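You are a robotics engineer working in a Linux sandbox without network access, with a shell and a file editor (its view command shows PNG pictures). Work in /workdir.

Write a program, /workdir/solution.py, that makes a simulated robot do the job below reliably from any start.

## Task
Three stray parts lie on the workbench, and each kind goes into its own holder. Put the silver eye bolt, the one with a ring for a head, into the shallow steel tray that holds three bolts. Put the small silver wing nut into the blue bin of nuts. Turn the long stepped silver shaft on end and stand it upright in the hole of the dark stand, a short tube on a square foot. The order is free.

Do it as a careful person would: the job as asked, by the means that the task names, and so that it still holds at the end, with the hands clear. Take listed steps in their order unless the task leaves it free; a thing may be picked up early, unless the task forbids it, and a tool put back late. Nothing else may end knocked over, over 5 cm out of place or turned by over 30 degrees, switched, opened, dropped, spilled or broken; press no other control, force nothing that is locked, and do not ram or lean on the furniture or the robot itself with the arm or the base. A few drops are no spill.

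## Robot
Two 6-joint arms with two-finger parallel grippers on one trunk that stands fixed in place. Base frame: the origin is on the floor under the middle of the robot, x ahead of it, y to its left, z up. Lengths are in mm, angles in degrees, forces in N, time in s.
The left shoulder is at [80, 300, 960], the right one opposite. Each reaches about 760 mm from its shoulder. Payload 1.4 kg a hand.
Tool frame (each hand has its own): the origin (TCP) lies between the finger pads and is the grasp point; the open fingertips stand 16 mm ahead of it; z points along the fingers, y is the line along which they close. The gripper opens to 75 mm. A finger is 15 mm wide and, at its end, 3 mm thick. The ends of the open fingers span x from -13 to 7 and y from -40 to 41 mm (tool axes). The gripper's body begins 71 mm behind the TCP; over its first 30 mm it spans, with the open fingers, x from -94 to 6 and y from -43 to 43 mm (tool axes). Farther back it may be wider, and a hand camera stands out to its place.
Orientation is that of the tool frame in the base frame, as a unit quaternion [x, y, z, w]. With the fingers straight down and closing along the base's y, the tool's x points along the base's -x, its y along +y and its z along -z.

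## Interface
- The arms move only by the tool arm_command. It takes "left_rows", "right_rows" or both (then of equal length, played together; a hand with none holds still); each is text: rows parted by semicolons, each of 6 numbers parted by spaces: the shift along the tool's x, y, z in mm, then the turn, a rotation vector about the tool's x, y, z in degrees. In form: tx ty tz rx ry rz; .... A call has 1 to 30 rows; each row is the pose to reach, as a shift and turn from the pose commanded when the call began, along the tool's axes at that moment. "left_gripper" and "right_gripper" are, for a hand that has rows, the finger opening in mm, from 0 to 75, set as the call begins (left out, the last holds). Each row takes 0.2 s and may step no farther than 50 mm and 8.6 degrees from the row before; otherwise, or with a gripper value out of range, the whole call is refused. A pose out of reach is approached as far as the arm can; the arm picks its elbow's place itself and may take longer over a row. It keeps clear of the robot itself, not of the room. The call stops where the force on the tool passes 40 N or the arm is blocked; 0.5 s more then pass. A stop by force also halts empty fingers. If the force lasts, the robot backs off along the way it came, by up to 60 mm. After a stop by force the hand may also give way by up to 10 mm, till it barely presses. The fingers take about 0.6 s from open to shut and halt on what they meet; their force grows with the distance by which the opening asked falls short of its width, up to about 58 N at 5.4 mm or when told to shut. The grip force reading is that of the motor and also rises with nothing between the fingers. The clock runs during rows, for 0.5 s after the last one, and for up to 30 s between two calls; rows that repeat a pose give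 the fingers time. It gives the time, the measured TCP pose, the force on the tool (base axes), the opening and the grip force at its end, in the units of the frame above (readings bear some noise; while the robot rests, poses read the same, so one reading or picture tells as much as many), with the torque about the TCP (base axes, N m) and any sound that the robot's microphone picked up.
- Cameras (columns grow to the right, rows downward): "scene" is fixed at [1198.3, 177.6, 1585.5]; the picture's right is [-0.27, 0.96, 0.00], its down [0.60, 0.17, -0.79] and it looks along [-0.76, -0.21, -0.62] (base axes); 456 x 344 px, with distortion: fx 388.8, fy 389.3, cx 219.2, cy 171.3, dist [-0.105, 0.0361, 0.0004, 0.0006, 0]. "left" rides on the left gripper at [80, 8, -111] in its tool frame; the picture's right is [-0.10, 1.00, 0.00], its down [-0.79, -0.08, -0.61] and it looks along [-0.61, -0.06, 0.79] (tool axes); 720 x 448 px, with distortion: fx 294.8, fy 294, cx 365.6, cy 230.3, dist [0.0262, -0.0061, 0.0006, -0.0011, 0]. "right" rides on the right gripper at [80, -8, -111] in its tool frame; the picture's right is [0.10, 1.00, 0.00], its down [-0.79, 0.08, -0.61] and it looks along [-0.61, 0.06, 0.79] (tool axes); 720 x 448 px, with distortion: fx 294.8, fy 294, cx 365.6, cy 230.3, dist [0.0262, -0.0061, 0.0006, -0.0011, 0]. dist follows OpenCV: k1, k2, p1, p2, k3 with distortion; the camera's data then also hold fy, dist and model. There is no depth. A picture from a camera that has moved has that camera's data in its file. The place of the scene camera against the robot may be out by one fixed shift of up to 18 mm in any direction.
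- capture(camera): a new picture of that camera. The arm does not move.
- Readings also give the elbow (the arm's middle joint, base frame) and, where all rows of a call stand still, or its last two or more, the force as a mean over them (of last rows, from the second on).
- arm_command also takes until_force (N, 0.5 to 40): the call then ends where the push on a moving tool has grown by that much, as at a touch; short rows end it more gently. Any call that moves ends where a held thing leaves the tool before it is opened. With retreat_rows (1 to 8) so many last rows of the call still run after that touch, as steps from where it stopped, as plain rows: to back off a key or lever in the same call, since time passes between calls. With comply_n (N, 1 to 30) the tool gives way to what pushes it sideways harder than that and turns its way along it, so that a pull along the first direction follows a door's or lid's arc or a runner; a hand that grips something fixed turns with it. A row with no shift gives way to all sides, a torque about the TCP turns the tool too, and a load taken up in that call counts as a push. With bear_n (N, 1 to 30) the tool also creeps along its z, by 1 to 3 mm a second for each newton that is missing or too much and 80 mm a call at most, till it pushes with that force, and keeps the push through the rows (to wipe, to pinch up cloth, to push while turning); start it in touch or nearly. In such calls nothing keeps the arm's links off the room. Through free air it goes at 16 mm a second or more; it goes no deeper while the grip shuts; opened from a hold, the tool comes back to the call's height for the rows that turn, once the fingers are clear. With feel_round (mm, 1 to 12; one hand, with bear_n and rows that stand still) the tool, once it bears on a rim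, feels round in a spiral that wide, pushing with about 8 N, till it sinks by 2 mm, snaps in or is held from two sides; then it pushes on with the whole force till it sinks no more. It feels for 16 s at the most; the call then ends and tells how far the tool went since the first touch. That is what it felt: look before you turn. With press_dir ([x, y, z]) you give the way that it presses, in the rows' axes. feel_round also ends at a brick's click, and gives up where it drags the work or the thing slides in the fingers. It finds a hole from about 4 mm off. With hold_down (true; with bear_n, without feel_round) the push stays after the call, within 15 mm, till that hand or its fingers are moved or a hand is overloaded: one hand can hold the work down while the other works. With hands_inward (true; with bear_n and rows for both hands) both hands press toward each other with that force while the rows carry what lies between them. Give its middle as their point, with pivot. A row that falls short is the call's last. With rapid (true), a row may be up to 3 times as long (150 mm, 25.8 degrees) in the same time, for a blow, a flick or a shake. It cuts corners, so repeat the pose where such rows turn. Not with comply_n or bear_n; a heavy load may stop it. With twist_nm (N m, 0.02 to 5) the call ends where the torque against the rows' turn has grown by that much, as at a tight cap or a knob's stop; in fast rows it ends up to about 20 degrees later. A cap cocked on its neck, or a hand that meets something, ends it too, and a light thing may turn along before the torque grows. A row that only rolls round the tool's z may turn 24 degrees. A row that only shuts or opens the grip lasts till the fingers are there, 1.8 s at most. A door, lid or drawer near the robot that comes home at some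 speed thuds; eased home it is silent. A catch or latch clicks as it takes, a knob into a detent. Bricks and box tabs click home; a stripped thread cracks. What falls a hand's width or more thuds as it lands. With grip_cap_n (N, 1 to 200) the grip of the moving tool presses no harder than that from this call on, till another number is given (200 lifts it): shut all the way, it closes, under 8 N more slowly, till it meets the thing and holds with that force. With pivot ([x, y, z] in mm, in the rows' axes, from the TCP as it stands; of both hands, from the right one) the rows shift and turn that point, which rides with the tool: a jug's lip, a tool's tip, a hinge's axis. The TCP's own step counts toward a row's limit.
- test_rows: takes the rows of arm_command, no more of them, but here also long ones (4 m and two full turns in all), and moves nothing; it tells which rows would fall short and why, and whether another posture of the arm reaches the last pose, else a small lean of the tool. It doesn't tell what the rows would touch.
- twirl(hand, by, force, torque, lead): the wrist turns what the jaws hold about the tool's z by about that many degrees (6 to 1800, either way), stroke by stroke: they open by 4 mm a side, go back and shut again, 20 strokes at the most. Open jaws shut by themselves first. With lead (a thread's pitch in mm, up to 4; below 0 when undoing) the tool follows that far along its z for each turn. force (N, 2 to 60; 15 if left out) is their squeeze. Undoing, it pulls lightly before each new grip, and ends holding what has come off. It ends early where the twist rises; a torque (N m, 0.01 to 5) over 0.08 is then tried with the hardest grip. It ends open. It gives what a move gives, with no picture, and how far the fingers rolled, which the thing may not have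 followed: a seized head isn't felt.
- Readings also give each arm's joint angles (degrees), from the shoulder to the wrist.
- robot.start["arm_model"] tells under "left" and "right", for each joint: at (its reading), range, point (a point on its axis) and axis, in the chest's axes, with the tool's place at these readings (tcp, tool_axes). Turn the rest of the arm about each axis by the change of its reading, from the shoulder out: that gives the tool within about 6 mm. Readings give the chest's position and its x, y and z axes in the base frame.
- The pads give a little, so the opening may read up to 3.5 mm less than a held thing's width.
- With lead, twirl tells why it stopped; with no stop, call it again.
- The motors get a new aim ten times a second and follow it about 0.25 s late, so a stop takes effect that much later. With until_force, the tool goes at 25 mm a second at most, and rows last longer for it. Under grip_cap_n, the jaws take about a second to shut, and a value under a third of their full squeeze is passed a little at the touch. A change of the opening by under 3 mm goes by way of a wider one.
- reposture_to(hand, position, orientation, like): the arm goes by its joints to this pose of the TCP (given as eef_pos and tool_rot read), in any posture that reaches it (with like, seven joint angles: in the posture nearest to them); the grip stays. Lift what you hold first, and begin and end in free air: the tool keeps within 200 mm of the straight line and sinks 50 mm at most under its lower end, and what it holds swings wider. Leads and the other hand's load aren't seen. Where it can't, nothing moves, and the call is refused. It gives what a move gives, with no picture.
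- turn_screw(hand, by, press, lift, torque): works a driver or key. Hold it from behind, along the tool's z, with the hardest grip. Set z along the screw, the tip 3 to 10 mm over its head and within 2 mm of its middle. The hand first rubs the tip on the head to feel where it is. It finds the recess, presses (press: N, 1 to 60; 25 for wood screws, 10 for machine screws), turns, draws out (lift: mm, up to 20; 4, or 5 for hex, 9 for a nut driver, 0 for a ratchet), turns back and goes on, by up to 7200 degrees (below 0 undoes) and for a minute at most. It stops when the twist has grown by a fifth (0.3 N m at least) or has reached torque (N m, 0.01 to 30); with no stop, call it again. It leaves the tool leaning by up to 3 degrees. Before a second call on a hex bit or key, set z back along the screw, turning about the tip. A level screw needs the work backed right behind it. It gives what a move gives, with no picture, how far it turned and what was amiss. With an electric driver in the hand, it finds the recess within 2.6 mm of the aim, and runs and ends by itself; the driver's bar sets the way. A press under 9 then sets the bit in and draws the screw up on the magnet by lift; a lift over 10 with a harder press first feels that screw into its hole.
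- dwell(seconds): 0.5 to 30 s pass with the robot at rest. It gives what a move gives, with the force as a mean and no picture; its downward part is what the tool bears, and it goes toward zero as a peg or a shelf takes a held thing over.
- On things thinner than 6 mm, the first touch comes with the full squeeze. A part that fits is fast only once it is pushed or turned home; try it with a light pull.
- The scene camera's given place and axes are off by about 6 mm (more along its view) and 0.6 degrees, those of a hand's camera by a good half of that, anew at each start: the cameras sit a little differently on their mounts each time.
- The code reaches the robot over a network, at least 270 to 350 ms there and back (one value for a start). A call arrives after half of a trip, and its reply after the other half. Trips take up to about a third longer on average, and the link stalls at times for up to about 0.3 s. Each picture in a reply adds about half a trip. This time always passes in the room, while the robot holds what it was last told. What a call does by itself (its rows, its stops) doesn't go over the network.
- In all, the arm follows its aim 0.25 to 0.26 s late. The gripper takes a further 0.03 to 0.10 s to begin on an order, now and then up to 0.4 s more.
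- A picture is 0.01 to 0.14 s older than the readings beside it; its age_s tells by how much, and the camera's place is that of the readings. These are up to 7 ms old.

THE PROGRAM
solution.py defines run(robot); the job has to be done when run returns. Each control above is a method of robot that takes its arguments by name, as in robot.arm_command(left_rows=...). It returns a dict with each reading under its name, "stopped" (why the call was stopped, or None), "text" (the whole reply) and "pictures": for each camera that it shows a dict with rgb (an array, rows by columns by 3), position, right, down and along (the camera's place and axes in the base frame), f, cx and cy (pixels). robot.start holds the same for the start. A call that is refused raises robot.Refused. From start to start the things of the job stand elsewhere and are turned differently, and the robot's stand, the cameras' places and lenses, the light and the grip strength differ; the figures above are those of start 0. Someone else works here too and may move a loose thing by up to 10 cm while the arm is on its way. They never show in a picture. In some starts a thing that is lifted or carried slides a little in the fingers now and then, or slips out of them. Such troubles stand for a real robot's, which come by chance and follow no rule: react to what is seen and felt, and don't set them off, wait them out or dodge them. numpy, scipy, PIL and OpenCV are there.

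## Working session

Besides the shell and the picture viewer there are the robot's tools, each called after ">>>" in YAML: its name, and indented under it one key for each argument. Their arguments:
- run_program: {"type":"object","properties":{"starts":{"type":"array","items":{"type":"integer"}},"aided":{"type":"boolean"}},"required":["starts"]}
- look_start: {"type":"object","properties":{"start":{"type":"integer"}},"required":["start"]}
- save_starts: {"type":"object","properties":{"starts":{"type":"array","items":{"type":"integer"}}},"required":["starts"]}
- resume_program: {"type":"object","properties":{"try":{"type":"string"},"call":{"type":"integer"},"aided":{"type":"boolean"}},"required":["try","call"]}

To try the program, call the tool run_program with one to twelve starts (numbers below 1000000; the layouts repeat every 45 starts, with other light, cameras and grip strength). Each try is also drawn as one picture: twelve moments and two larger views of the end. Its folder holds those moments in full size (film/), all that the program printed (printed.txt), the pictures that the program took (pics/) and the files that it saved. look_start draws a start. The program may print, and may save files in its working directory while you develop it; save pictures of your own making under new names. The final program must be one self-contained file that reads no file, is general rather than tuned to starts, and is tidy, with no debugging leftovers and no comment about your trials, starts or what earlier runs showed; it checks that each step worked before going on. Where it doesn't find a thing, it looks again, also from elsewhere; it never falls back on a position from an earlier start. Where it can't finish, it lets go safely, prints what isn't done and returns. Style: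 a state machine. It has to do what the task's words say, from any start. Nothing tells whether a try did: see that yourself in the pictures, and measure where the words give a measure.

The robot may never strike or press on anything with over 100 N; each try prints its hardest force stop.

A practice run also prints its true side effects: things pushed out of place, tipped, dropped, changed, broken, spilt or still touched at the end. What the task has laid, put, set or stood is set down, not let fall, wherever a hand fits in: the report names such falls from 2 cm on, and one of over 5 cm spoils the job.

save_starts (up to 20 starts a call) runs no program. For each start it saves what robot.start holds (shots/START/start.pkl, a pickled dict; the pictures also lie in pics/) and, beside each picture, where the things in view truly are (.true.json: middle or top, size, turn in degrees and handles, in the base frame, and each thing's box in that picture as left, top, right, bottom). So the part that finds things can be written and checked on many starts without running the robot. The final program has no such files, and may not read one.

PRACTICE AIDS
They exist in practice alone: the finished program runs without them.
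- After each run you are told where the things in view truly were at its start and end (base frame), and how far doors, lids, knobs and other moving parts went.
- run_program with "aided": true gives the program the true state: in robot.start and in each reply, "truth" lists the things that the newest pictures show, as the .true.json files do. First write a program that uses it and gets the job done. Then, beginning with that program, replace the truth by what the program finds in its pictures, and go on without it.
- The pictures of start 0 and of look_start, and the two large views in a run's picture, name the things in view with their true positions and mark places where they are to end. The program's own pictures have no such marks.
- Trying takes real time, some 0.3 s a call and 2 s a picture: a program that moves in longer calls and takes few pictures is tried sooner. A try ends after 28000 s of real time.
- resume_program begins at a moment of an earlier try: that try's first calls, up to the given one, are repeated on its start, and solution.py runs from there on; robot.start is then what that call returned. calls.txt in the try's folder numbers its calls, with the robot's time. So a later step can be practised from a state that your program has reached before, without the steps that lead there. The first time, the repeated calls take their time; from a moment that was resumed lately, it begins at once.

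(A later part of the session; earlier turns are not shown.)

```bash
cd /workdir; python dev/verdict.py 032; cat src/70_job.py
```

```text
start43 FAIL (63, 24, 883) (0, 66, 874) (100, 192, 876) calls 941 grasp:7 sight:2 insert:12 put_back:2 search:3 drops ['11', '10'] CAP 
start44 OK (37, -2, 868) (-13, 84, 869) (-2, 0, 963) calls 311 grasp:5 insert:2 search:3 drops ['8', '4']  
start71 OK (45, 0, 868) (-55, -71, 874) (-1, 1, 963) calls 371 grasp:6 insert:3 search:1 drops ['8', '21']  
start91 OK (51, -1, 868) (22, 66, 874) (1, -2, 963) calls 219 grasp:5 look_for:1 search:1 drops ['4', '6']  
start96 OK (44, 3, 868) (2, 60, 874) (0, -1, 963) calls 232 grasp:6 look_for:2 recover:3 search:3 drops ['9', '6']  TRACE
start97 OK (47, 0, 868) (-4, 76, 875) (-1, 0, 963) calls 307 insert:4 search:3 drops ['6', '3']  
start98 OK (35, -3, 868) (28, 65, 874) (0, 1, 963) calls 233 search:1 drops ['11', '2']  
start99 OK (41, -4, 868) (-26, -93, 875) (1, -1, 963) calls 322 grasp:8 look_for:4 recover:2 insert:3 search:4 drops ['10', '7']  TRACE
start100 OK (36, -3, 868) (11, 69, 874) (-1, -1, 963) calls 275 grasp:5 insert:2 search:4 drops ['8', '4']  
start101 OK (-43, 3, 868) (10, 83, 874) (0, 0, 963) calls 367 grasp:6 look_for:1 insert:3 search:2 drops ['5', '3']  
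start107 OK (44, 2, 868) (-20, -68, 870) (0, -1, 963) calls 205 grasp:5 search:0 drops ['7', '6']  
start152 OK (45, 2, 868) (-23, -64, 874) (0, 0, 963) calls 243 grasp:6 look_for:1 search:1 drops ['7', '4']  
# ---------------------------------------------------------------- the job

SURVEY = ((440, 300, 32, 0), (440, 130, 34, 0), (540, 140, 42, -70), (560, 260, 42, 80))
PARKED = (380, 330, 25, 0)
MOST_PLANS, MOST_FAULTS, MOST_STOPS = 9, 5, 15
WORTH_A_DRAW = 5
HANGING_MATCH, LEAD = 0.16, 1.3


@dataclass(eq=False)
class Move:
    """One use of a hand: its grip on a thing, then the place in the holder or the shift over the bench."""
    choice: np.ndarray
    cost: float
    hand: Hand
    pinch: Pinch
    name: str
    to_holder: bool = False

    @property
    def at_full_reach(self):
        """Whether the stand is so far that the shaft must be gripped no deeper than planned."""
        return self.to_holder and self.name == "shaft" and seating(self.choice[REST])[2] > 4


class Job:
    """The state machine: each state is a method that returns the next state.

    A part goes through plan, approach, grasp and lift, and then through carry, lay and check_box
    or through raise_shaft, sight, align, insert, stand and check_stand. Where that is out of
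    reach, drag or set_aside first bring the part or the bin to a better place.
    """

    def __init__(self, robot):
        self.hands = [Hand(robot, side) for side in SIDES]
        self.world = World(robot, self.hands)
        self.waiting, self.undone = ["eye bolt", "wing nut", "shaft"], []
        self.put_off, self.drawn = set(), False
        self.part = self.holder = self.move = self.hand = None
        self.source = self.target = self.place = self.spot = self.way = self.lead = None
        self.plans = self.faults = self.stops = 0
        self.sights, self.stations = [], []
        self.after_stop = self.survey

    def run(self):
        state = self.rise
        while state is not None:
            log("STATE", state.__name__, self.part)
            try:
                state = state()
            except (Stopped, ArithmeticError, LookupError, ValueError, cv2.error) as reason:
                log("TROUBLE", traceback.format_exc())
                print(f"The step {state.__name__} broke off: {reason}")
                self.stops += 1
                if self.stops >= 2 * MOST_STOPS:
                    break
                state = self.recover if self.stops < MOST_STOPS else self.abandon
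        self.undone += [f"the {part} is not in the {HOLDERS[part]}: too many steps broke off"
                        for part in [self.part, *self.waiting] if part]
        print("Not done: " + "; ".join(self.undone) if self.undone else "All three parts are in their holders.")

    # ------------------------------------------------------------ moving and looking

    def partner(self, hand):
        return self.hands[hand is self.hands[0]]

    def planner(self, hand, without=None, moved=None):
        """A planner for a hand, whose partner will be parked unless it holds something."""
        partner = self.partner(hand)
        balls = partner.arm.balls(partner.tool if partner.held else self.post(partner, *PARKED), OPEN)
        floor = max([BENCH, *self.world.lost.values()])
        return Planner(hand.arm, self.world.obstacles(without, moved), balls, self.world.bench, floor)

    def post(self, hand, x, y, tilt, roll):
        """A pose high over the bench, given for the left hand and mirrored for the right."""
        mirror = 1 if hand.side == "left" else -1
        place = np.array([x, y * mirror, BENCH + 220])
        heading = np.degrees(np.arctan2(*(place - hand.arm.base)[1::-1]))
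        return Frame(place, attitude(heading, tilt) @ turn(2, roll * mirror))

    def go(self, hand, tool, opening):
        widest = max(hand.width, opening or 0)
        path, clear = self.planner(hand).route(hand.goal, hand.arm.true_joints(tool), widest, hand.held)
        if not clear:
            raise Stopped(f"there is no clear way for the {hand.side} hand")
        hand.trim = np.zeros(6)
        hand.follow(path, 20 if hand.held else 35, opening)

    def park(self, hand):
        tool = self.post(hand, *PARKED)
        if length(hand.tool.origin - tool.origin) > 40:
            self.go(hand, tool, None if hand.held else OPEN)

    def travel(self, hand, tool, opening=None):
        if self.partner(hand).held is None:
            self.park(self.partner(hand))
        self.go(hand, tool, opening)

    def back_off(self, hand, height=70):
        hand.move(self.planner(hand).way_out(hand.tool, hand.width, hand.held, height)[1:])

    def descend(self, hand, way):
        """Goes down a way in stages, settles over its end and touches down; gives by how much it stays too high."""
        rise = way.origin[1, 2] - way.origin[0, 2]
        near = way[0].nudged(way[0].change_to(way[1]) * 12 / rise) if rise > 12 else way[2]
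        hand.move(way[-2:3:-1])
        hand.correct()
        hand.move(way[3:1:-1])
        hand.correct()
        hand.move(near, 10)
        hand.settle()
        log("near", hand.miss())
        for push in (2, 7, 13, 19):
            hand.move(raised(way[0], -push), 5)
            high = hand.tool.origin[2] - way.origin[0, 2]
            log("touch", push, high, hand.miss())
            if high < 1.5:
                break
        return high

    def release(self, opening):
        """Eases the grip first, so that the fingers flick nothing away."""
        self.hand.fingers(self.hand.width + 4)
        self.hand.held = None
        self.hand.fingers(opening)

    def holds(self):
        return self.hand.held is not None and self.move.pinch.widths[0] < self.hand.width < self.move.pinch.widths[1]

    def peek(self, points, distance, slope, earlier=()):
        """A new view of some points, by whichever free hand gets the best one."""
        options = [(*self.planner(hand).viewpoint(hand.goal, points, distance, slope, earlier), hand)
                   for hand in self.hands if hand.held is None]
        tool, cost, hand = min(options, key=lambda option: option[1])
        log("peek", hand.side, tool.origin, cost)
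        if cost > HOPELESS:
            return self.world.look()
        self.travel(hand, tool, OPEN)
        return self.world.look(hand)

    def inspect(self, thing, earlier=()):
        return self.peek(thing.balls[0][::4], 170 + thing.shape.reach, 60, earlier)

    def tour(self):
        """Pictures of the whole bench from the free hands and the scene camera."""
        views = []
        for hand in self.hands:
            if hand.held is None:
                for place in SURVEY:
                    self.travel(hand, self.post(hand, *place), OPEN)
                    views.append(self.world.look(hand))
                self.park(hand)
        return views + [self.world.look()]

    def relocate(self, name, around, views=()):
        """Finds a thing that is not where it was, first nearby and then all over the bench; True if it is found."""
        self.world.lose(name)
        for hand in self.hands:
            if hand.held:
                self.park(hand)
        views = [*views, self.world.look()]
        ring = np.r_[around[:2], BENCH + 5] + level_ring(0, 0, 60)[::6]
        for attempt in range(3):
            views.append(self.peek(ring, 280, 60, views))
            if attempt and self.world.search(name, views, around):
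                return True
        return self.world.search(name, self.tour())

    # ------------------------------------------------------------ choosing a move

    def direct_move(self):
        part, holder = self.world.things[self.part], self.world.things[self.holder]
        moves = [Move(*self.planner(hand, self.part).job(part, holder), hand, PINCHES[self.part], self.part, True)
                 for hand in self.hands]
        return min(moves, key=lambda move: move.cost)

    def shift_move(self, direct):
        """A move that brings the part to where a hand can take it to its holder, if that beats the direct move."""
        part, holder = self.world.things[self.part], self.world.things[self.holder]
        planners = {hand: self.planner(hand, self.part) for hand in self.hands}
        ideals = {taker: taker.ideals(part, holder) for taker in planners.values()}
        ease = {taker: min(cost for grip, cost in ideals[taker]) for taker in ideals}
        best, least = direct, min(direct.cost - 1, 2 * HOPELESS)
        for taker in sorted(ideals, key=lambda taker: ease[taker] + length(part.centre - taker.arm.base) / 400):
            if ease[taker] < min(least, HOPELESS) and (best is direct or least > 1.5 * SOUND):
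                moves = [Move(*planners[hand].shift(part, pinch, taker, ideals[taker]), hand, pinch, self.part)
                         for hand in self.hands for pinch in planners[hand].pinches(part)]
                move = min(moves, key=lambda move: move.cost)
                log("shift", taker.arm.side, ease[taker], move.hand.side, move.choice, move.cost)
                if move.cost < min(least, HOPELESS):
                    total = move.cost + taker.job(Thing(part.shape, slide(part.pose, move.choice[REST])), holder)[1]
                    best, least = (move, total) if total < least else (best, least)
        return best

    def bin_trouble(self, box):
        """How much harder it gets to grip the part, or to lay it into the bin, with the bin at this place."""
        part, pinch = self.world.things[self.part], PINCHES[self.part]
        planners = [self.planner(hand, self.part, box) for hand in self.hands]
        held = grip_poses(part, pinch, np.array(pinch.ideals[0], float))[1]
        laying = min(planner.place(held, box)[1] for planner in planners) if self.holder == "bin" else 0
        gripping = min(planner.grips(part, way)[2] for planner, way in product(planners, SHIFT_PINCHES[self.part]))
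        return laying + max(gripping - SOUND, 0)

    def draw_move(self):
        """A move that draws the bin a little nearer or out of the part's way, where that is worth it; or None."""
        box = self.world.things["bin"]
        now = self.bin_trouble(box)
        if now < WORTH_A_DRAW:
            return None
        planners = {hand: self.planner(hand, "bin") for hand in self.hands}
        nearest = min(planners.values(), key=lambda planner: length(planner.arm.base - box.centre))
        shifts = [(shift, cost + self.bin_trouble(Thing(BIN, slide(box.pose, shift))))
                  for shift, cost in nearest.draws(box) if cost < SOUND]
        moves = []
        for shift, trouble in sorted(shifts, key=lambda pair: pair[1])[:3]:
            for hand, pinch in product(self.hands, SHIFT_PINCHES["bin"]):
                choice, cost = planners[hand].draw(box, pinch, shift)
                moves.append(Move(choice, trouble + cost / 2, hand, pinch, "bin"))
        log("draw", now, *[f"{shift.round()}:{trouble:.1f}" for shift, trouble in shifts], *[move.cost for move in moves])
        return min((move for move in moves if move.cost + 2 < now), key=lambda move: move.cost, default=None)

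    # ------------------------------------------------------------ states: survey and plan

    def rise(self):
        """Lifts both hands to where their cameras overlook the bench."""
        for hand in self.hands:
            hand.move(Frame(hand.tool.origin + (-40, 0, 110), hand.tool.axes @ turn(1, -6)), 35)
        return self.survey

    def survey(self):
        """Finds the parts, their holders, what lies in those, and the bench's free room."""
        views = self.tour()
        for name in SHAPES:
            if not self.world.search(name, views):
                self.relocate(name, np.reshape(AREA, (2, 2)).mean(1))
        for name in self.world.inside:
            if name in self.world.things:
                self.world.list_contents(name)
        self.world.bench = Bench(views, self.world.things.values())
        return self.choose

    def choose(self):
        """Turns to the next part."""
        self.part, self.plans = self.waiting.pop(0) if self.waiting else None, 0
        self.holder = HOLDERS.get(self.part)
        return self.plan if self.part else self.finish

    def give_up(self, reason):
        self.undone.append(f"the {self.part} is not in the {self.holder}: {reason}")
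        return self.choose

    def plan(self):
        """Checks that the holders stand where they did, looks again for what is missing and chooses the next move."""
        self.after_stop = self.plan
        self.plans += 1
        if self.plans > MOST_PLANS:
            return self.give_up("too many tries failed")
        view = self.world.look()
        for name in HOLDERS.values():
            if name in self.world.things and self.world.unmoved(name, view) is False:
                self.relocate(name, self.world.things[name].centre)
        for name in (self.part, self.holder):
            if name not in self.world.things and not self.world.search(name, self.tour()):
                return self.give_up(f"the {name} was not found")
        move = self.direct_move()
        log("direct", move.hand.side, move.choice, move.cost)
        if move.cost > SOUND:
            move = self.shift_move(move)
        if move.cost > WORTH_A_DRAW and self.part != "shaft" and "bin" in self.world.things and not self.drawn:
            move = self.draw_move() or move
        if move.cost > 2 * SOUND and self.waiting and self.part not in self.put_off:
            self.put_off.add(self.part)
            self.waiting.append(self.part)
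            return self.choose
        if move.cost > HOPELESS:
            return self.give_up("no hand can get at it")
        self.move, self.hand, self.faults = move, move.hand, 0
        return self.approach

    # ------------------------------------------------------------ states: taking and shifting
< truncated lines 294-327 >
...      hand.fingers(0, move.pinch.force)
            hand.held = held
            log("width", hand.width)
            if self.holds():
                del self.world.things[move.name]
                self.place = move.choice[REST] if move.to_holder else None
                self.target = None if move.to_holder else slide(self.source, move.choice[REST])
                return self.drag if held.shape in (SHAFT, BIN) and not move.to_holder else self.lift
            self.release(move.pinch.opening)
        hand.move(self.way)
        return self.look_for

    def drag(self):
        """Slides the shaft or the bin over the bench to its better place."""
        hand = self.hand
        self.drawn |= hand.held.shape is BIN
        hand.bear(hand.held.shape.weight / 3)
        hand.move(self.target @ hand.held.pose.inverse(), 5)
        for _ in range(6):
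            hand.steady()
            log("drag", hand.miss())
            if length(hand.miss()[:2]) < 3:
                break
            hand.correct(0.7, (1, 1, 0, 0, 0, 0.5))
            hand.follow([hand.goal], 5)
        hand.steady()
        return self.let_lie

    def lift(self):
        """Lifts the thing and makes sure that it came along."""
        hand = self.hand
        if hand.held.shape.weight:
            hand.bear(hand.held.shape.weight)
        hand.move(self.planner(hand).way_out(self.way[0], hand.width, hand.held, 60)[1:], 10)
        if not self.holds():
            return self.recover
        return self.set_aside if not self.move.to_holder else self.raise_shaft if self.holder == "stand" else self.carry

    def set_aside(self):
        """Carries the part to its target on the bench and lowers it there."""
        hand = self.hand
        way = self.planner(hand).way_out(self.target @ hand.held.pose.inverse(), self.move.pinch.opening, hand.held, 60)
        self.travel(hand, way[-1])
        if not self.holds():
            return self.recover
        self.descend(hand, way)
        if hand.weight:
            hand.bear(0.0)
        return self.let_lie

    def put_back(self):
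        """Makes the place that the part came from its target."""
        self.target = self.source
        self.plans += 2
        return self.set_aside

    def let_lie(self):
        """Lets go of a thing that rests on the bench and looks where it lies."""
        hand, name = self.hand, self.move.name
        thing = hand.held.at(hand.tool)
        thing.pose = on_bench(*thing.centre[:2], thing.pose.yaw) @ Frame(np.multiply(thing.shape.centre, (-1, -1, 0)))
        self.spot, hand.weight = thing.centre, 0.0
        hand.relax()
        self.release(self.move.pinch.opening)
        self.back_off(hand)
        self.world.things[name] = thing
        views = [self.world.look(hand)]
        views.append(self.inspect(thing, views))
        views.append(self.world.look())
        self.world.keep(name, fit(thing, views, self.world.others(name)))
        log("lies", self.world.things[name])
        if self.world.things[name].match < thing.shape.least_match:
            self.relocate(name, self.spot, views)
        return self.plan

    # ------------------------------------------------------------ states: into the tray or the bin

    def way_to_box(self):
        hand, box = self.hand, self.world.things[self.holder]
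        planner = self.planner(hand)
        self.place, cost = planner.place(hand.held, box, self.place)
        if cost > SOUND:
            self.place, cost = min((self.place, cost), planner.place(hand.held, box), key=lambda place: place[1])
        log("place", self.place, cost)
        tool = planner.placing(hand.held, box, self.place[None])[0][0]
        top = box.balls[0][:, 2].max() + 35
        return planner.way_out(tool, self.move.pinch.loose, hand.held, max(top - lowest_tip(tool, 0), 45)), cost

    def carry(self):
        """Brings the part over its box and makes sure of both."""
        hand = self.hand
        way, cost = self.way_to_box()
        if cost > HOPELESS:
            return self.put_back
        self.travel(hand, way[-1])
        view = self.world.look(hand)
        if not self.holds():
            return self.recover
        if self.world.in_place(self.holder, view) is False:
            self.place = None
            found = self.relocate(self.holder, self.world.things[self.holder].centre, [view])
            return self.again(self.carry) if found else self.put_back
        return self.lay

    def lay(self):
        """Lowers the part to the floor of its box and lets go; if something is in the way, it tries elsewhere."""
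        hand, box = self.hand, self.world.things[self.holder]
        way = self.way_to_box()[0]
        hand.move(way[-1])
        high = self.descend(hand, way)
        part = hand.held.at(hand.tool)
        drop = part.centre[2] - part.shape.centre[2] - BENCH - box.shape.floor[2]
        log("drop", drop)
        if self.holds() and (drop > 46 or (high > 9 and drop > 18 + 12 * self.faults)):
            hand.move(way[1:])
            self.world.inside[self.holder].append(Thing(HEX_NUT, box.pose.inverse() @ Frame(part.centre - drop * UP)))
            self.place = None
            return self.again(self.carry)
        self.spot, self.after_stop = part.centre, self.check_box
        self.release(self.move.pinch.loose)
        hand.move(way[1:], 10)
        return self.check_box

    def check_box(self):
        """Looks into the box for the part, from one side after another."""
        box, views = self.world.things[self.holder], []
        local = box.pose.inverse().place(self.spot[None])[0]
        inner = box.shape.floor[:2] - 25
        spot = box.pose.place(np.r_[np.clip(local[:2], -inner, inner), 10][None])[0]
        for radius in (15, 25, 40):
            views.append(self.peek(spot + level_ring(0, 0, radius)[::8], 170 + radius, 70, views))
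            if self.world.lies_in(self.part, self.holder, views, self.spot):
                return self.choose
        return self.plan if self.relocate(self.part, spot, views) else self.give_up("it was not seen there")

    # ------------------------------------------------------------ states: into the stand

    def shaft_tool(self, height):
        """The tool's pose with the shaft upright at a height over the bottom of the hole."""
        heading, rest, lean = seating(self.place)
        return upright(self.world.things["stand"], heading, height, lean) @ self.hand.held.pose.inverse()

    def foot(self):
        """Where the held shaft's round end is, from the middle of the hole's bottom."""
        shaft = self.hand.held.at(self.hand.tool)
        return (shaft.pose @ SHAFT_FOOT).origin - self.world.things["stand"].pose.origin - HOLE_BOTTOM * UP

    def reaches_stand(self):
        self.place, cost = self.planner(self.hand).place(self.hand.held, self.world.things["stand"])
        log("stand", self.place, cost)
        return cost < HOPELESS

    def side_views(self, views):
        """These views and a new one of the scene camera, all anchored on the stand."""
        return [anchored(view, self.world.things["stand"]) for view in (*views, self.world.look())]

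    def raise_shaft(self):
        """Turns the shaft on end over the stand."""
        hand = self.hand
        if not self.reaches_stand():
            return self.put_back
        self.travel(hand, self.shaft_tool(HOLE_DEPTH + 35))
        hand.correct(share=np.ones(6))
        hand.move(self.shaft_tool(HOLE_DEPTH + 20))
        hand.settle(2, 3)
        self.sights, self.lead = [], turn(2, seating(self.place)[0]) @ (-LEAD, 0, 0)
        return self.sight if self.holds() else self.recover

    def sight(self):
        """Looks from two sides with the other hand, to see the stand and how the shaft now hangs in the grip."""
        hand, stand = self.hand, self.world.things["stand"]
        axis = stand.pose.origin + np.outer((5, 25, 45, 70, 100, 150), UP)
        self.stations = []
        for _ in range(2):
            self.sights.append(self.peek(axis, 230, 25, self.sights[-3:]))
            self.stations.append(self.partner(hand).tool)
        views = self.sights[-2:]
        if not any([self.world.confirm("stand", view) for view in views]):
            return self.again(self.raise_shaft) if self.relocate("stand", stand.centre, views) else self.put_back
        views = self.side_views(views)
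        seen = fit_held(hand.held, hand.tool, views)
        log("hanging", seen.match, hand.held.at(hand.tool).pose.change_to(seen.pose))
        if seen.match < HANGING_MATCH:
            return self.again(self.sight)
        hand.held = seen.at(hand.tool.inverse())
        if not self.reaches_stand():
            return self.put_back
        change = hand.tool.change_to(self.shaft_tool(HOLE_DEPTH + 20))
        return self.align if length(change[:3]) < 30 and length(change[3:]) < 10 else self.again(self.raise_shaft)

    def align(self):
        """Brings the shaft in line with the hole, till the views from both sides show it there."""
        hand, helper = self.hand, self.partner(self.hand)
        for _ in range(4):
            if self.planner(hand).strain(self.shaft_tool(HOLE_DEPTH)) > 6 and not self.reaches_stand():
                return self.put_back
            hand.move(self.shaft_tool(HOLE_DEPTH + 8), 8)
            hand.settle(1.0, 5)
            views = []
            for station in sorted(self.stations, key=lambda station: length(station.origin - helper.tool.origin)):
                self.travel(helper, station)
                views.append(self.world.look(helper, calibrate=False))
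            seen = fit_upright(hand.held.at(hand.tool), self.side_views(views))
            log("over", hand.miss(), seen.match, hand.held.at(hand.tool).pose.change_to(seen.pose))
            if seen.match < HANGING_MATCH:
                return self.again(self.sight)
            hand.held = seen.at(hand.tool.inverse())
            log("foot", self.foot())
            if length(self.foot()[:2]) < 1.2:
                break
        return self.insert

    def insert(self):
        """Lets the shaft sink under a part of its own weight; if it stays on the rim, it is lifted again.

        The aim leads by what the foot swings back as the wrist gives way, and shuns a side where it stayed.
        """
        hand = self.hand
        self.park(self.partner(hand))
        hand.move(self.shaft_tool(HOLE_DEPTH - 4).shifted(self.lead), 6)
        hand.bear(SHAFT.weight - 1.3)
        log("enter", self.foot())
        if self.foot()[2] > HOLE_DEPTH - 7:
            hand.tremble()
            log("tremble", self.foot())
        hand.weight = SHAFT.weight
        if self.foot()[2] < HOLE_DEPTH - 7:
            rest = seating(self.place)[1]
            hand.move(self.shaft_tool(rest - 2), 6)
            for _ in range(4):
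                log("down", self.foot())
                if self.foot()[2] < rest + 2:
                    break
                hand.correct(0.8, (0, 0, 1, 0, 0, 0))
                hand.follow([hand.goal], 6)
            if self.foot()[2] < min(max(rest, MOST_SLIDE) + 6 + 3 * self.faults, max(29, rest + 2)):
                return self.stand
        self.lead -= np.clip(self.foot() * (0.3, 0.3, 0), -1, 1)
        hand.move(self.shaft_tool(HOLE_DEPTH + 15), 8)
        hand.settle(2, 2)
        return self.again(self.align)

    def stand(self):
        """Lets go of the shaft in the hole, after resting it on the bottom where the hand can go that low."""
        hand = self.hand
        if seating(self.place)[1] < 5:
            hand.bear(0.0)
            hand.relax()
            log("borne", self.foot())
        self.world.things["shaft"] = Thing(SHAFT, upright(self.world.things["stand"], 0.0, 0.0))
        self.after_stop, hand.held, hand.weight = self.check_stand, None, 0.0
        hand.fingers(OPEN)
        hand.relax()
        hand.move(hand.tool.shifted(hand.tool.axes[:, 2] * (-60, -60, 0) + 10 * UP), 12)
        return self.check_stand

    def check_stand(self):
        """Looks whether the shaft stands upright on the bottom of the hole."""
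        guess, views = self.world.things["shaft"], []
        self.park(self.hand)
        for _ in range(3):
            views.append(self.peek(guess.balls[0][::4], 300, 30, views))
            seen = fit_upright(guess, self.side_views(views))
            off = (guess.pose @ SHAFT_FOOT).change_to(seen.pose @ SHAFT_FOOT)
            log("standing", seen.match, off)
            if seen.match > HANGING_MATCH and length(off[:3]) < 7 and length(off[3:]) < 6:
                return self.choose
        return self.plan if self.relocate("shaft", guess.centre, views) else self.give_up("it was not seen there")

    # ------------------------------------------------------------ states: troubles and the end

    def again(self, state):
        """Another try with the part in hand; after too many it is put back and gripped anew."""
        self.faults += 1
        return state if self.faults <= MOST_FAULTS else self.put_back

    def recover(self):
        """Steadies the arms after a stop or a slip; what is still held is put back."""
        if self.hand is not None and self.hand.held is not None and not self.holds():
            self.spot, self.hand.held, self.hand.weight = self.hand.tool.origin, None, 0.0
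        for hand in self.hands:
            hand.resume()
        if self.hand is not None and self.hand.held is not None:
            thing = self.hand.held.at(self.hand.tool)
            if thing.centre[2] - thing.shape.centre[2] < BENCH + 8:
                return self.let_lie
            self.back_off(self.hand, 50)
            return self.put_back
        for hand in self.hands:
            if hand.tool.origin[2] < BENCH + 150:
                hand.fingers(min(hand.width + 15, OPEN))
                self.back_off(hand)
        return self.after_stop

    def look_for(self):
        """Looks for the thing of the last move on the bench, and then in its box if it was lost over that."""
        box = self.world.things.get(self.holder) if self.holder in self.world.inside else None
        if self.relocate(self.move.name, self.spot) or self.move.name != self.part or box is None:
            return self.plan
        return self.check_box if length((self.spot - box.centre)[:2]) < box.shape.reach + 20 else self.plan

    def abandon(self):
        """Lowers what is still held as far as it goes and lets go of it."""
        for hand in self.hands:
            hand.resume()
            if hand.held is not None:
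                if self.stops == MOST_STOPS:
                    hand.move(raised(hand.tool, BENCH - hand.held.at(hand.tool).balls[0][:, 2].min()), 8)
                hand.bear(0.0)
                self.release(OPEN)

    def finish(self):
        """Takes both hands clear of the work."""
        self.after_stop = self.finish
        for hand in self.hands:
            self.park(hand)


def run(robot):
    Job(robot).run()
```

```bash
cd /workdir; cat dev/lg; cat dev/st; dev/lg 032_start43 | cut -c1-170 | head -230
```

```text
#!/bin/bash
# lg RUN [from-regex] : compact log
sed -E 's/ \{\}//; s/ cpu 0\.[0-9]//; s/arm_c //; s/ F \[[^]]*\]//; s/ t [0-9.]+//; s/repos l n 1/p/; s/\[ +/[/g; s/ +/ /g; s/(left|right)_gripper/g/' /workdir/runs/$1/calls.log | cut -c1-${W:-170}
#!/bin/bash
# st RUN [regex]: decisions only
W=${W:-150} /workdir/dev/lg $1 | grep -E "^>|REFUSED|stopped|heard" | grep -vE "^> (near|touch|confirm|peek|place|drag|STATE (rise|survey|choose|approach|grasp|lift|lay|align))" | grep -E "${2:-.}"
> STATE rise None
#1 l n 5 pos [357.1, 296.2, 992.5] w 75.0 0.0 |bolt 570 60 864 y0 t0 |tray 670 200 874 y0 t0 |nut 679 57 870 y169 t0 |bin 623 -101 922 y88 t0 |shaft 579 180 876 y-94 t90 
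#2 r n 5 pos [357.2, -303.9, 990.1] w 75.1 0.1
> STATE survey None
> route [0. 0. 0. 0. 0. 0. 0. 0. 0. 0. 0. 0.] [40. 62. 505.2] [40. 62. 505.2] [40. 62. 509.]
> route [0. 0. 0. 0. 0. 0. 0. 0. 0. 0. 0. 0.] [40. 62. 505.2] [40. 62. 505.2] [40. 62. 509.]
#3 r n 6 {'g': 75.0, 'grip_cap_n': 200.0} pos [380.2, -329.0, 1076.0] w 75.1 0.0
> route [0. 0. 0. 0. 0. 0. 0. 0. 0. 0. 0. 0.] [40. 62. 497.5] [40. 62. 499.7] [40. 62. 498.7]
> route [0. 0. 0. 0. 0. 0. 0. 0. 0. 0. 0. 0.] [40. 62. 497.5] [40. 62. 499.7] [40. 62. 498.7]
#4 l n 7 {'g': 75.0, 'grip_cap_n': 200.0} pos [439.9, 298.1, 1072.4] w 75.0 0.0
#5 capture left
> route [0. 0. 0. 0. 0. 0. 0. 0. 0. 0. 0. 0.] [40. 62. 325.6] [40. 62. 499.4] [40. 62. 325.6]
> route [0. 0. 0. 0. 0. 0. 0. 0. 0. 0. 0. 0.] [40. 62. 325.6] [40. 62. 499.4] [40. 62. 325.6]
#6 l n 9 {'g': 75.0, 'grip_cap_n': 200.0} pos [440.1, 130.8, 1079.0] w 75.0 0.1
#7 capture left
> route [0. 0. 0. 0. 0. 0. 0. 0. 0. 0. 0. 0.] [40. 62. 325.4] [40. 62. 325.4] [40. 62. 340.3]
> route [0. 0. 0. 0. 0. 0. 0. 0. 0. 0. 0. 0.] [40. 62. 325.4] [40. 62. 325.4] [40. 62. 340.3]
#8 l n 14 {'g': 75.0, 'grip_cap_n': 200.0} cpu 1.4 pos [537.7, 138.8, 1077.3] w 75.0 0.0
#9 capture left
> route [0. 0. 0. 0. 0. 0. 0. 0. 0. 0. 0. 0.] [40. 62. 339.3] [40. 62. 339.3] [40. 62. 427.7]
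> route [0. 0. 0. 0. 0. 0. 0. 0. 0. 0. 0. 0.] [40. 62. 339.3] [40. 62. 339.3] [40. 62. 427.7]
#10 l n 24 {'g': 75.0, 'grip_cap_n': 200.0} cpu 1.2 pos [565.6, 256.2, 1075.9] w 75.0 0.1
#11 capture left
> route [0. 0. 0. 0. 0. 0. 0. 0. 0. 0. 0. 0.] [40. 62. 428.] [40. 62. 428.] [40. 62. 509.]
> route [0. 0. 0. 0. 0. 0. 0. 0. 0. 0. 0. 0.] [40. 62. 428.] [40. 62. 428.] [40. 62. 509.]
#12 l n 17 {'g': 75.0, 'grip_cap_n': 200.0} cpu 1.4 pos [385.4, 330.2, 1078.9] w 75.0 0.0
> route [0. 0. 0. 0. 0. 0. 0. 0. 0. 0. 0. 0.] [40. 62. 498.6] [40. 62. 509.] [40. 62. 498.6]
> route [0. 0. 0. 0. 0. 0. 0. 0. 0. 0. 0. 0.] [40. 62. 498.6] [40. 62. 509.] [40. 62. 498.6]
#13 r n 5 {'g': 75.0, 'grip_cap_n': 200.0} pos [438.9, -300.0, 1080.7] w 75.1 0.1
#14 capture right
> route [0. 0. 0. 0. 0. 0. 0. 0. 0. 0. 0. 0.] [40. 62. 325.6] [40. 62. 499.] [40. 62. 325.6]
> route [0. 0. 0. 0. 0. 0. 0. 0. 0. 0. 0. 0.] [40. 62. 325.6] [40. 62. 499.] [40. 62. 325.6]
#15 r n 9 {'g': 75.0, 'grip_cap_n': 200.0} cpu 2.1 pos [440.1, -131.7, 1080.6] w 75.1 0.0
#16 capture right
> route [0. 0. 0. 0. 0. 0. 0. 0. 0. 0. 0. 0.] [40. 62. 325.3] [40. 62. 325.3] [40. 62. 338.9]
> route [0. 0. 0. 0. 0. 0. 0. 0. 0. 0. 0. 0.] [40. 62. 325.3] [40. 62. 325.3] [40. 62. 338.9]
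#17 r n 14 {'g': 75.0, 'grip_cap_n': 200.0} cpu 6.5 pos [540.3, -140.9, 1085.6] w 75.1 0.0
#18 capture right
> route [0. 0. 0. 0. 0. 0. 0. 0. 0. 0. 0. 0.] [40. 62. 338.5] [40. 62. 338.5] [40. 62. 427.7]
> route [0. 0. 0. 0. 0. 0. 0. 0. 0. 0. 0. 0.] [40. 62. 338.5] [40. 62. 338.5] [40. 62. 427.7]
#19 r n 23 {'g': 75.0, 'grip_cap_n': 200.0} cpu 6.9 pos [560.7, -258.6, 1075.8] w 75.1 0.0
#20 capture right
> route [0. 0. 0. 0. 0. 0. 0. 0. 0. 0. 0. 0.] [40. 62. 427.7] [40. 62. 427.7] [40. 62. 509.]
> route [0. 0. 0. 0. 0. 0. 0. 0. 0. 0. 0. 0.] [40. 62. 427.7] [40. 62. 427.7] [40. 62. 509.]
#21 r n 17 {'g': 75.0, 'grip_cap_n': 200.0} cpu 6.2 pos [385.8, -331.6, 1081.8] w 75.1 0.1
#22 capture scene
> found <624.3 -100.4 860 y89 m0.43 v8> 0.43 <620.8 -100.2 860 y-91 m0.35 v8> 0.43
> search bin <624.3 -100.4 860 y89 m0.43 v8>
> found <774.5 66.2 860 y14 m0.46 v7> 0.44 <774.4 66.1 860 y14 m0.46 v6> 0.31
> search stand <774.5 66.2 860 y14 m0.46 v7>
> found <667.8 199.8 860 y0 m0.44 v8> 0.68 <667.8 199.9 860 y0 m0.44 v8> 0.51
> search tray <667.8 199.8 860 y0 m0.44 v8>
> found <579.2 177.3 876 y-90 m0.31 v7> 0.61 <579.0 182.4 876 y90 m0.20 v7> 0.60
> search shaft <579.2 177.3 876 y-90 m0.31 v7>
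> found <561.8 60.7 864 y1 m0.39 v5> 0.74 <561.8 60.6 864 y1 m0.39 v5> 0.51
> search eye bolt <561.8 60.7 864 y1 m0.39 v5>
> found <677.1 57.6 867 y162 m0.32 v5> 0.69 <677.2 57.6 867 y164 m0.31 v5> 0.69
> search wing nut <677.1 57.6 867 y162 m0.32 v5>
> STATE choose None
> STATE plan eye bolt
#23 capture scene cpu 51.2
> unmoved tray <667.9 203.1 860 y1 m0.40 v1> <668.0 203.1 860 y0 m0.40 v1> 0.07
> unmoved bin <622.4 -97.0 860 y88 m0.55 v1> <622.4 -97.0 860 y88 m0.55 v1> 0.06
> unmoved stand <774.6 66.9 860 y15 m0.40 v1> <774.6 66.9 860 y15 m0.40 v1> 0.14
> direct left [24. -38.8 29.4 0. 0. 38.4 -6.7 59.4 37. -31.2 -9. ] 10.81
> shift left 1.56 left [0. 0.2 28.7 0. 0. 29.8 -24.6 -7.4] 4.38
> STATE approach eye bolt
> route [0. 0. 0. 0. 0. 0. 0. 0. 0. 0. 0. 0.] [26.1 60.4 272.1] [40. 62. 509.] [26.1 60.4 272.1]
> route [0. 0. 0. 0. 0. 0. 0. 0. 0. 0. 0. 0.] [26.1 60.4 272.1] [40. 62. 509.] [26.1 60.4 272.1]
#24 l n 15 {'g': 75.0, 'grip_cap_n': 200.0} cpu 90.6 pos [524.5, 64.2, 940.1] w 75.0 0.1
#25 capture left
> confirm eye bolt <561.7 60.4 864 y0 m0.40 v5> <562.5 59.7 864 y0 m0.37 v1> 1.14
> STATE grasp eye bolt
#26 l n 2 {'g': 50.0, 'grip_cap_n': 200.0} cpu 8.0 pos [525.2, 64.6, 940.2] w 50.2 0.0
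#27 l n 5 pos [533.1, 62.1, 915.4] w 50.2 0.0
#28 l n 3 pos [535.5, 61.0, 893.1] w 50.2 0.0
#29 l n 2 pos [535.0, 62.0, 890.2] w 50.2 0.0
#30 l n 2 pos [535.2, 62.0, 890.2] w 50.2 0.1
#31 l n 2 pos [536.1, 62.1, 892.5] w 50.2 0.0
> near [0. 0.3 -0.1 0.1 0.1 -0.1]
#32 l n 5 pos [540.8, 62.3, 879.8] w 50.2 0.0
> touch 2 2.38 [-1.5 0.1 -4.4 0.1 0.3 0.2]
#33 l n 3 pos [540.5, 62.9, 876.6] w 50.2 0.1
> touch 7 -0.82 [-1.2 -0.4 -6.2 -0. 0.3 0.2]
#34 l n 5 {'g': 0.0, 'grip_cap_n': 12.0} pos [541.5, 62.2, 876.5] w 31.1 10.3
> width 31.10
> STATE lift eye bolt
#35 l n 10 pos [568.9, 62.8, 934.7] w 31.1 10.8 |bolt 598 60 923 y0 t2
> STATE set_aside eye bolt
> route [0. 0. 0. 0. 0. 0. 0. 0. 0. 0. 0. 0.] [33.1 59.5 277.6] [33.2 59.9 291.6] [33.1 59.5 277.6]
> route [0. 0. 0. 0. 0. 0. 0. 0. 0. 0. 0. 0.] [33.1 59.5 277.6] [33.2 59.9 291.6] [33.1 59.5 277.6]
#36 l n 5 pos [570.1, 45.1, 926.9] w 31.1 11.1 |bolt 600 41 916 y-6 t5
#37 l n 5 pos [568.8, 44.2, 908.1] w 31.1 10.8 |bolt 598 40 896 y-7 t3
#38 l n 3 pos [570.9, 42.3, 896.5] w 31.1 11.3 |bolt 600 38 884 y-7 t2
#39 l n 2 pos [570.0, 42.4, 893.3] w 31.1 11.6 |bolt 599 39 881 y-7 t1
> near [-0. -0.4 -0.7 0. 0.1 0.1]
#40 l n 5 pos [569.9, 43.0, 877.2] w 31.1 10.3 |bolt 599 38 864 y-7 t0
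> touch 2 -0.56 [-0. -1. -1.4 0. 0.1 0. ]
> STATE let_lie eye bolt
#41 l n 2 pos [569.9, 43.1, 877.6] w 31.1 10.4
#42 l n 5 {'g': 35.1, 'grip_cap_n': 200.0} pos [569.9, 43.1, 877.6] w 34.9 0.2
#43 l n 5 {'g': 50.0, 'grip_cap_n': 200.0} pos [570.0, 44.4, 877.6] w 50.1 0.0
#44 l n 9 pos [555.3, 48.6, 937.7] w 50.1 0.0
#45 capture left
> peek left [595. 44.8 970.4] 1.19
> route [0. -9. 0. 0. 0. 0. 0. 0. 0. 0. 0. 0.] [16. 62. 273.] [16. 62. 273.] [34.8 62. 287.1]
> route [0. -9. 0. 0. 0. 0. 0. 0. 0. 0. 0. 0.] [16. 62. 273.] [16. 62. 273.] [34.8 62. 287.1]
#46 l n 23 {'g': 75.0, 'grip_cap_n': 200.0} cpu 3.2 pos [596.0, 42.6, 975.9] w 75.1 0.1
#47 capture left
#48 capture scene cpu 1.4
> lies <591.7 40.5 864 y-9 m0.34 v3>
> STATE plan eye bolt
#49 capture scene cpu 1.4
> unmoved tray <668.5 202.9 860 y0 m0.40 v1> <668.7 202.9 860 y0 m0.39 v1> 0.24
> unmoved bin <622.5 -97.7 860 y88 m0.55 v1> <621.3 -98.1 860 y89 m0.57 v1> 2.52
> unmoved stand <775.2 66.4 860 y15 m0.40 v1> <775.2 66.4 860 y15 m0.40 v1> 0.23
> direct left [11.3 8.1 38.5 0. 0. 38. -6.8 60.1 44.6 -31.9 1.1] 2.76
> STATE approach eye bolt
> route [0. -15. 0. 0. 0. 0. 0. 0. 0. 0. 0. 0.] [3.5 60.5 265.5] [34.9 62. 287.2] [3.5 60.5 265.5]
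> route [0. -15. 0. 0. 0. 0. 0. 0. 0. 0. 0. 0.] [3.5 60.5 265.5] [34.9 62. 287.2] [3.5 60.5 265.5]
#50 l n 26 {'g': 75.0, 'grip_cap_n': 200.0} cpu 9.5 pos [587.4, 40.6, 941.9] w 75.1 0.2
#51 capture left
> confirm eye bolt <592.1 40.4 864 y-9 m0.34 v3> <590.9 38.8 864 y-7 m0.43 v1> 2.61
> STATE grasp eye bolt
#52 l n 2 {'g': 40.0, 'grip_cap_n': 200.0} cpu 5.5 pos [585.8, 39.8, 932.1] w 39.9 0.0
#53 l n 5 pos [594.8, 37.4, 918.5] w 39.9 0.0 |bolt 641 10 864 y-16 t0
#54 l n 3 pos [596.9, 36.6, 890.7] w 39.9 0.0
#55 l n 2 pos [598.8, 38.9, 887.8] w 39.9 0.1
#56 l n 2 pos [601.2, 37.3, 892.6] w 39.9 0.1
#57 l n 2 pos [598.8, 38.8, 886.5] w 39.9 0.0
#58 l n 2 pos [598.7, 38.9, 887.0] w 39.9 0.0
#59 l n 2 pos [598.8, 38.8, 891.1] w 39.9 0.0
> near [0.5 -0.6 1.2 -0.2 -0.5 -0. ]
#60 l n 5 pos [603.9, 37.5, 883.6] w 39.9 0.0 |bolt 641 10 864 y-15 t0
> touch 2 6.30 [0.2 0.8 -8.3 0.3 0.5 -0.2]
#61 l n 3 pos [605.2, 37.1, 884.2] w 39.9 0.1
> touch 7 6.91 [-1.1 1.2 -13.9 0.5 0.8 -0.1]
#62 l n 3 pos [607.8, 37.1, 878.1] w 39.9 0.1 |bolt 641 10 864 y-14 t0
> touch 13 0.81 [-3.7 1.2 -13.8 0.7 1.4 -0.2]
#63 l n 5 {'g': 0.0, 'grip_cap_n': 200.0} pos [607.7, 36.9, 878.3] w 6.9 54.0 |bolt 635 12 864 y-25 t1
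> width 6.90
> STATE lift eye bolt
#64 l n 11 pos [602.8, 39.7, 927.5] w 7.0 53.7 |bolt 630 15 913 y-25 t1
> STATE carry eye bolt
> place [38.3 -6.7 60.4 43.7 -29.2 -1.2] 1.38
> route [0. 0. 0. 0. 0. 0. 0. -4. 0. 0. 0. 0.] [20.8 54. 271.2] [20.8 57.9 271.2] [32.9 54. 419.8]
> route [0. 0. 0. 0. 0. 0. 0. -4. 0. 0. 0. 0.] [20.8 54. 271.2] [20.8 57.9 271.2] [32.9 54. 419.8]
#65 l n 16 cpu 2.8 pos [704.6, 203.8, 940.3] w 7.0 54.0 |bolt 742 214 945 y39 t32
#66 capture left
#67 capture scene cpu 5.0 |bolt 742 215 945 y39 t32
> unmoved tray <668.0 202.9 860 y0 m0.40 v1> <669.0 198.3 860 y1 m0.31 v1> 5.05
> STATE lay eye bolt
> place [38.2 -6.7 60.5 43.6 -29.3 -0.7] 1.38
#68 l n 2 cpu 2.2 pos [702.1, 204.9, 920.4] w 7.0 53.9 |bolt 739 215 925 y39 t33
#69 l n 5 pos [704.0, 204.7, 914.7] w 7.0 53.4 |bolt 741 215 920 y39 t32
#70 l n 3 pos [705.2, 207.0, 894.7] w 7.0 54.5 |bolt 743 218 898 y39 t30
#71 l n 2 pos [705.6, 206.8, 895.9] w 7.0 54.1 |bolt 743 218 900 y39 t30
> near [0.3 -0.2 1.3 -0.2 -0.4 0. ]
#72 l n 5 pos [706.1, 206.5, 889.2] w 7.0 54.3 |bolt 744 217 893 y39 t30
> touch 2 5.13 [-0.4 0.2 -7.1 -0. 0.7 -0. ]
#73 l n 3 pos [707.9, 206.1, 889.5] w 7.0 54.1 |bolt 746 217 893 y39 t30
> touch 7 5.45 [-2.2 0.6 -12.4 0.1 1.1 0. ]
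#74 l n 3 pos [711.7, 205.5, 889.2] w 7.0 53.7 |bolt 749 217 894 y39 t32 |tray 672 200 874 y0 t0
> touch 13 5.18 [-6. 1.2 -18.1 0.4 2.3 0. ]
#75 l n 3 pos [714.5, 205.4, 888.3] w 7.0 53.5 |bolt 752 217 894 y40 t33 |tray 674 200 874 y0 t0
> touch 19 4.32 [-8.9 1.3 -23.2 0.4 3.3 -0.2]
> drop 11.77
#76 l n 5 {'g': 11.0, 'grip_cap_n': 200.0} pos [712.1, 205.8, 881.9] w 11.0 0.1 |bolt 739 225 883 y74 t30 |tray 675 200 874 y0 t0
#77 l n 5 {'g': 16.0, 'grip_cap_n': 200.0} pos [711.6, 205.9, 879.3] w 15.6 0.1 |bolt 738 224 883 y74 t24
#78 l n 11 pos [707.9, 207.0, 925.6] w 15.6 0.1 |bolt 738 224 883 y73 t23
> STATE check_box eye bolt
> peek left [713.1 230.4 972.7] 0.49
> route [0. -4. 0. 0. 0. 0. 0. 0. 0. 0. 0. 0.] [25.3 42.7 411.3] [25.3 42.7 420.5] [40. 62. 444.4]
> route [0. -4. 0. 0. 0. 0. 0. 0. 0. 0. 0. 0.] [25.3 42.7 411.3] [25.3 42.7 420.5] [40. 62. 444.4]
#79 l n 10 {'g': 75.0, 'grip_cap_n': 200.0} cpu 1.3 pos [713.0, 230.0, 975.4] w 75.0 0.2
#80 capture left
> lies in [715.4 191.9 877.8] <701.0 233.1 866 y174 m0.23 v1> <643.5 235.6 866 y16 m0.21 v1> <697.3 222.1 866 y-167 m0.21 v1> <684.7 190.3 866 y-29 m0.20 v1>
> peek left [714.6 198.2 968.6] 2.40
> route [0. 0. 0. 0. 0. 0. 0. -4. 0. 0. 0. 0.] [36.1 62. 441.4] [40. 62. 444.4] [40. 62. 488.]
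> route [0. 0. 0. 0. 0. 0. 0. -4. 0. 0. 0. 0.] [36.1 62. 441.4] [40. 62. 444.4] [40. 62. 488.]
#81 l n 30 {'g': 75.0, 'grip_cap_n': 200.0} cpu 2.4 pos [714.4, 202.5, 997.9] w 75.0 0.0
#82 l n 4 {'g': 75.0, 'grip_cap_n': 200.0} pos [717.2, 199.1, 980.7] w 75.0 0.1
#83 capture left
> lies in [715.4 191.9 877.8] <706.7 168.3 866 y179 m0.18 v2> <613.5 183.8 866 y104 m0.18 v1> <633.2 167.1 866 y2 m0.17 v2> <690.0 185.3 866 y-20 m0.14 v2>
> peek left [713. 219.4 965.7] 5.91
> route [0. 0. 0. 0. 0. 0. 0. -4. 0. 0. 0. 0.] [37.6 54.4 403.5] [40. 62. 488.] [40. 62. 424.1]
> route [0. 0. 0. 0. 0. 0. 0. -4. 0. 0. 0. 0.] [37.6 54.4 403.5] [40. 62. 488.] [40. 62. 424.1]
#84 l n 30 {'g': 75.0, 'grip_cap_n': 200.0} cpu 7.1 pos [704.3, 211.4, 977.7] w 75.0 0.0
#85 l n 6 {'g': 75.0, 'grip_cap_n': 200.0} pos [712.2, 220.7, 976.0] w 75.0 0.2
#86 capture left
> lies in [715.4 191.9 877.8] <632.4 164.1 866 y-1 m0.21 v3> <712.2 206.8 866 y169 m0.17 v3> <650.5 234.2 866 y163 m0.16 v3> <645.0 220.2 866 y0 m0.14 v3>
#87 capture scene cpu 9.0
> peek right [673.2 64.2 1016.2] 10.71
> route [0. 0. 0. 0. 0. 0. 0. 0. 0. 0. 0. 0.] [40. 56.4 416.1] [40. 56.4 424. ] [40. 62. 509.]
> route [0. 0. 0. 0. 0. 0. 0. 0. 0. 0. 0. 0.] [40. 56.4 416.1] [40. 56.4 424. ] [40. 62. 509.]
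#88 l n 19 {'g': 75.0, 'grip_cap_n': 200.0} pos [385.0, 329.7, 1079.5] w 75.0 0.1
> route [0. 0. 0. 0. 0. 0. 0. -4. 0. 0. 0. 0.] [33.8 62. 235.1] [40. 62. 509.] [33.8 62. 243.3]
> route [0. 0. 0. 0. 0. 0. 0. -4. 0. 0. 0. 0.] [33.8 62. 235.1] [40. 62. 509.] [33.8 62. 243.3]
#89 r n 22 {'g': 75.0, 'grip_cap_n': 200.0} pos [673.7, 60.6, 1027.1] w 75.1 0.1
#90 capture right
> peek left [608.9 293.3 976.8] 13.68
> route [0. -4. 0. 0. 0. 0. 0. 0. 0. 0. 0. 0.] [32.3 62. 237. ] [32.3 62. 245.4] [40. 62. 509.]
> route [0. -4. 0. 0. 0. 0. 0. 0. 0. 0. 0. 0.] [32.3 62. 237. ] [32.3 62. 245.4] [40. 62. 509.]
#91 r n 22 {'g': 75.0, 'grip_cap_n': 200.0} cpu 7.9 pos [384.7, -328.0, 1080.4] w 75.1 0.1
> route [0. 0. 0. 0. 0. 0. 0. 0. 0. 0. 0. 0.] [40. 62. 509.] [40. 62. 509.] [40. 62. 509.]
> route [0. 0. 0. 0. 0. 0. 0. 0. 0. 0. 0. 0.] [40. 62. 509.] [40. 62. 509.] [40. 62. 509.]
#92 l n 17 {'g': 75.0, 'grip_cap_n': 200.0} pos [609.1, 292.3, 982.3] w 75.0 0.0
#93 capture left
> found <650.3 402.6 864 y20 m0.20 v3> 0.50 <745.9 215.6 864 y-71 m0.12 v4> 0.42
> search eye bolt None
> peek left [700.9 292.7 958.7] 13.53
> route [0. 0. 0. 0. 0. 0. 0. -9. 0. 0. 0. 0.] [40. 35.3 509. ] [40. 62. 509.] [40. 35.3 509. ]
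> route [0. 0. 0. 0. 0. 0. 0. -9. 0. 0. 0. 0.] [40. 35.3 509. ] [40. 62. 509.] [40. 35.3 509. ]
#94 l n 30 {'g': 75.0, 'grip_cap_n': 200.0} cpu 5.6 pos [700.8, 297.0, 1001.6] w 75.0 0.1
#95 l n 2 {'g': 75.0, 'grip_cap_n': 200.0} pos [702.6, 297.2, 970.2] w 75.0 0.1
#96 capture left
> found <650.5 402.2 864 y20 m0.20 v3> 0.51 <616.5 369.6 864 y-160 m0.09 v4> 0.47
> search eye bolt None
> route [0. 0. 0. 0. 0. 0. 0. 0. 0. 0. 0. 0.] [40. 35.6 497.7] [40. 35.6 509. ] [40. 62. 498.7]
> route [0. 0. 0. 0. 0. 0. 0. 0. 0. 0. 0. 0.] [40. 35.6 497.7] [40. 35.6 509. ] [40. 62. 498.7]
#97 l n 21 {'g': 75.0, 'grip_cap_n': 200.0} cpu 2.9 pos [446.0, 302.8, 1079.5] w 75.0 0.0
#98 capture left
> route [0. 0. 0. 0. 0. 0. 0. 0. 0. 0. 0. 0.] [40. 62. 325.6] [40. 62. 498.6] [40. 62. 325.6]
> route [0. 0. 0. 0. 0. 0. 0. 0. 0. 0. 0. 0.] [40. 62. 325.6] [40. 62. 498.6] [40. 62. 325.6]
#99 l n 9 {'g': 75.0, 'grip_cap_n': 200.0} cpu 2.3 pos [440.8, 132.6, 1079.1] w 75.0 0.1
#100 capture left
> route [0. 0. 0. 0. 0. 0. 0. 0. 0. 0. 0. 0.] [40. 62. 325.6] [40. 62. 325.6] [40. 62. 340.3]
> route [0. 0. 0. 0. 0. 0. 0. 0. 0. 0. 0. 0.] [40. 62. 325.6] [40. 62. 325.6] [40. 62. 340.3]
#101 l n 14 {'g': 75.0, 'grip_cap_n': 200.0} cpu 3.6 pos [537.1, 139.6, 1078.7] w 75.0 0.2
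#102 capture left
```

```bash
cd /workdir; sed -i 's/(near|touch|confirm|peek|place|drag|STATE/(route|unmoved|near|touch|confirm|peek|place|drag|STATE/' dev/st; sed -i 's#\| cut -c1-\${W:-170}#| grep -v "^> route" | sed -E "s/, .grip_cap_n.: 200.0//" | cut -c1-${W:-170}#' dev/lg; cat dev/lg; W=120 dev/st 032_start43 | tail -n +36 | head -190
```

```text
| grep -v "^> route" | sed -E "s/, .grip_cap_n.: 200.0//" | cut -c1-${W:-170}#!/bin/bash
| grep -v "^> route" | sed -E "s/, .grip_cap_n.: 200.0//" | cut -c1-${W:-170}# lg RUN [from-regex] : compact log
| grep -v "^> route" | sed -E "s/, .grip_cap_n.: 200.0//" | cut -c1-${W:-170}sed -E 's/ \{\}//; s/ cpu 0\.[0-9]//; s/arm_c //; s/ F \[[^]]*\]//; s/ t [0-9.]+//; s/repos l n 1/p/; s/\[ +/[/g; s/ +/ /g; s/(left|right)_gripper/g/' /workdir/runs/$1/calls.log | cut -c1-${W:-170}/workdir/dev/lg: line 1: syntax error near unexpected token `|'
/workdir/dev/lg: line 1: `| grep -v "^> route" | sed -E "s/, .grip_cap_n.: 200.0//" | cut -c1-${W:-170}#!/bin/bash'
```

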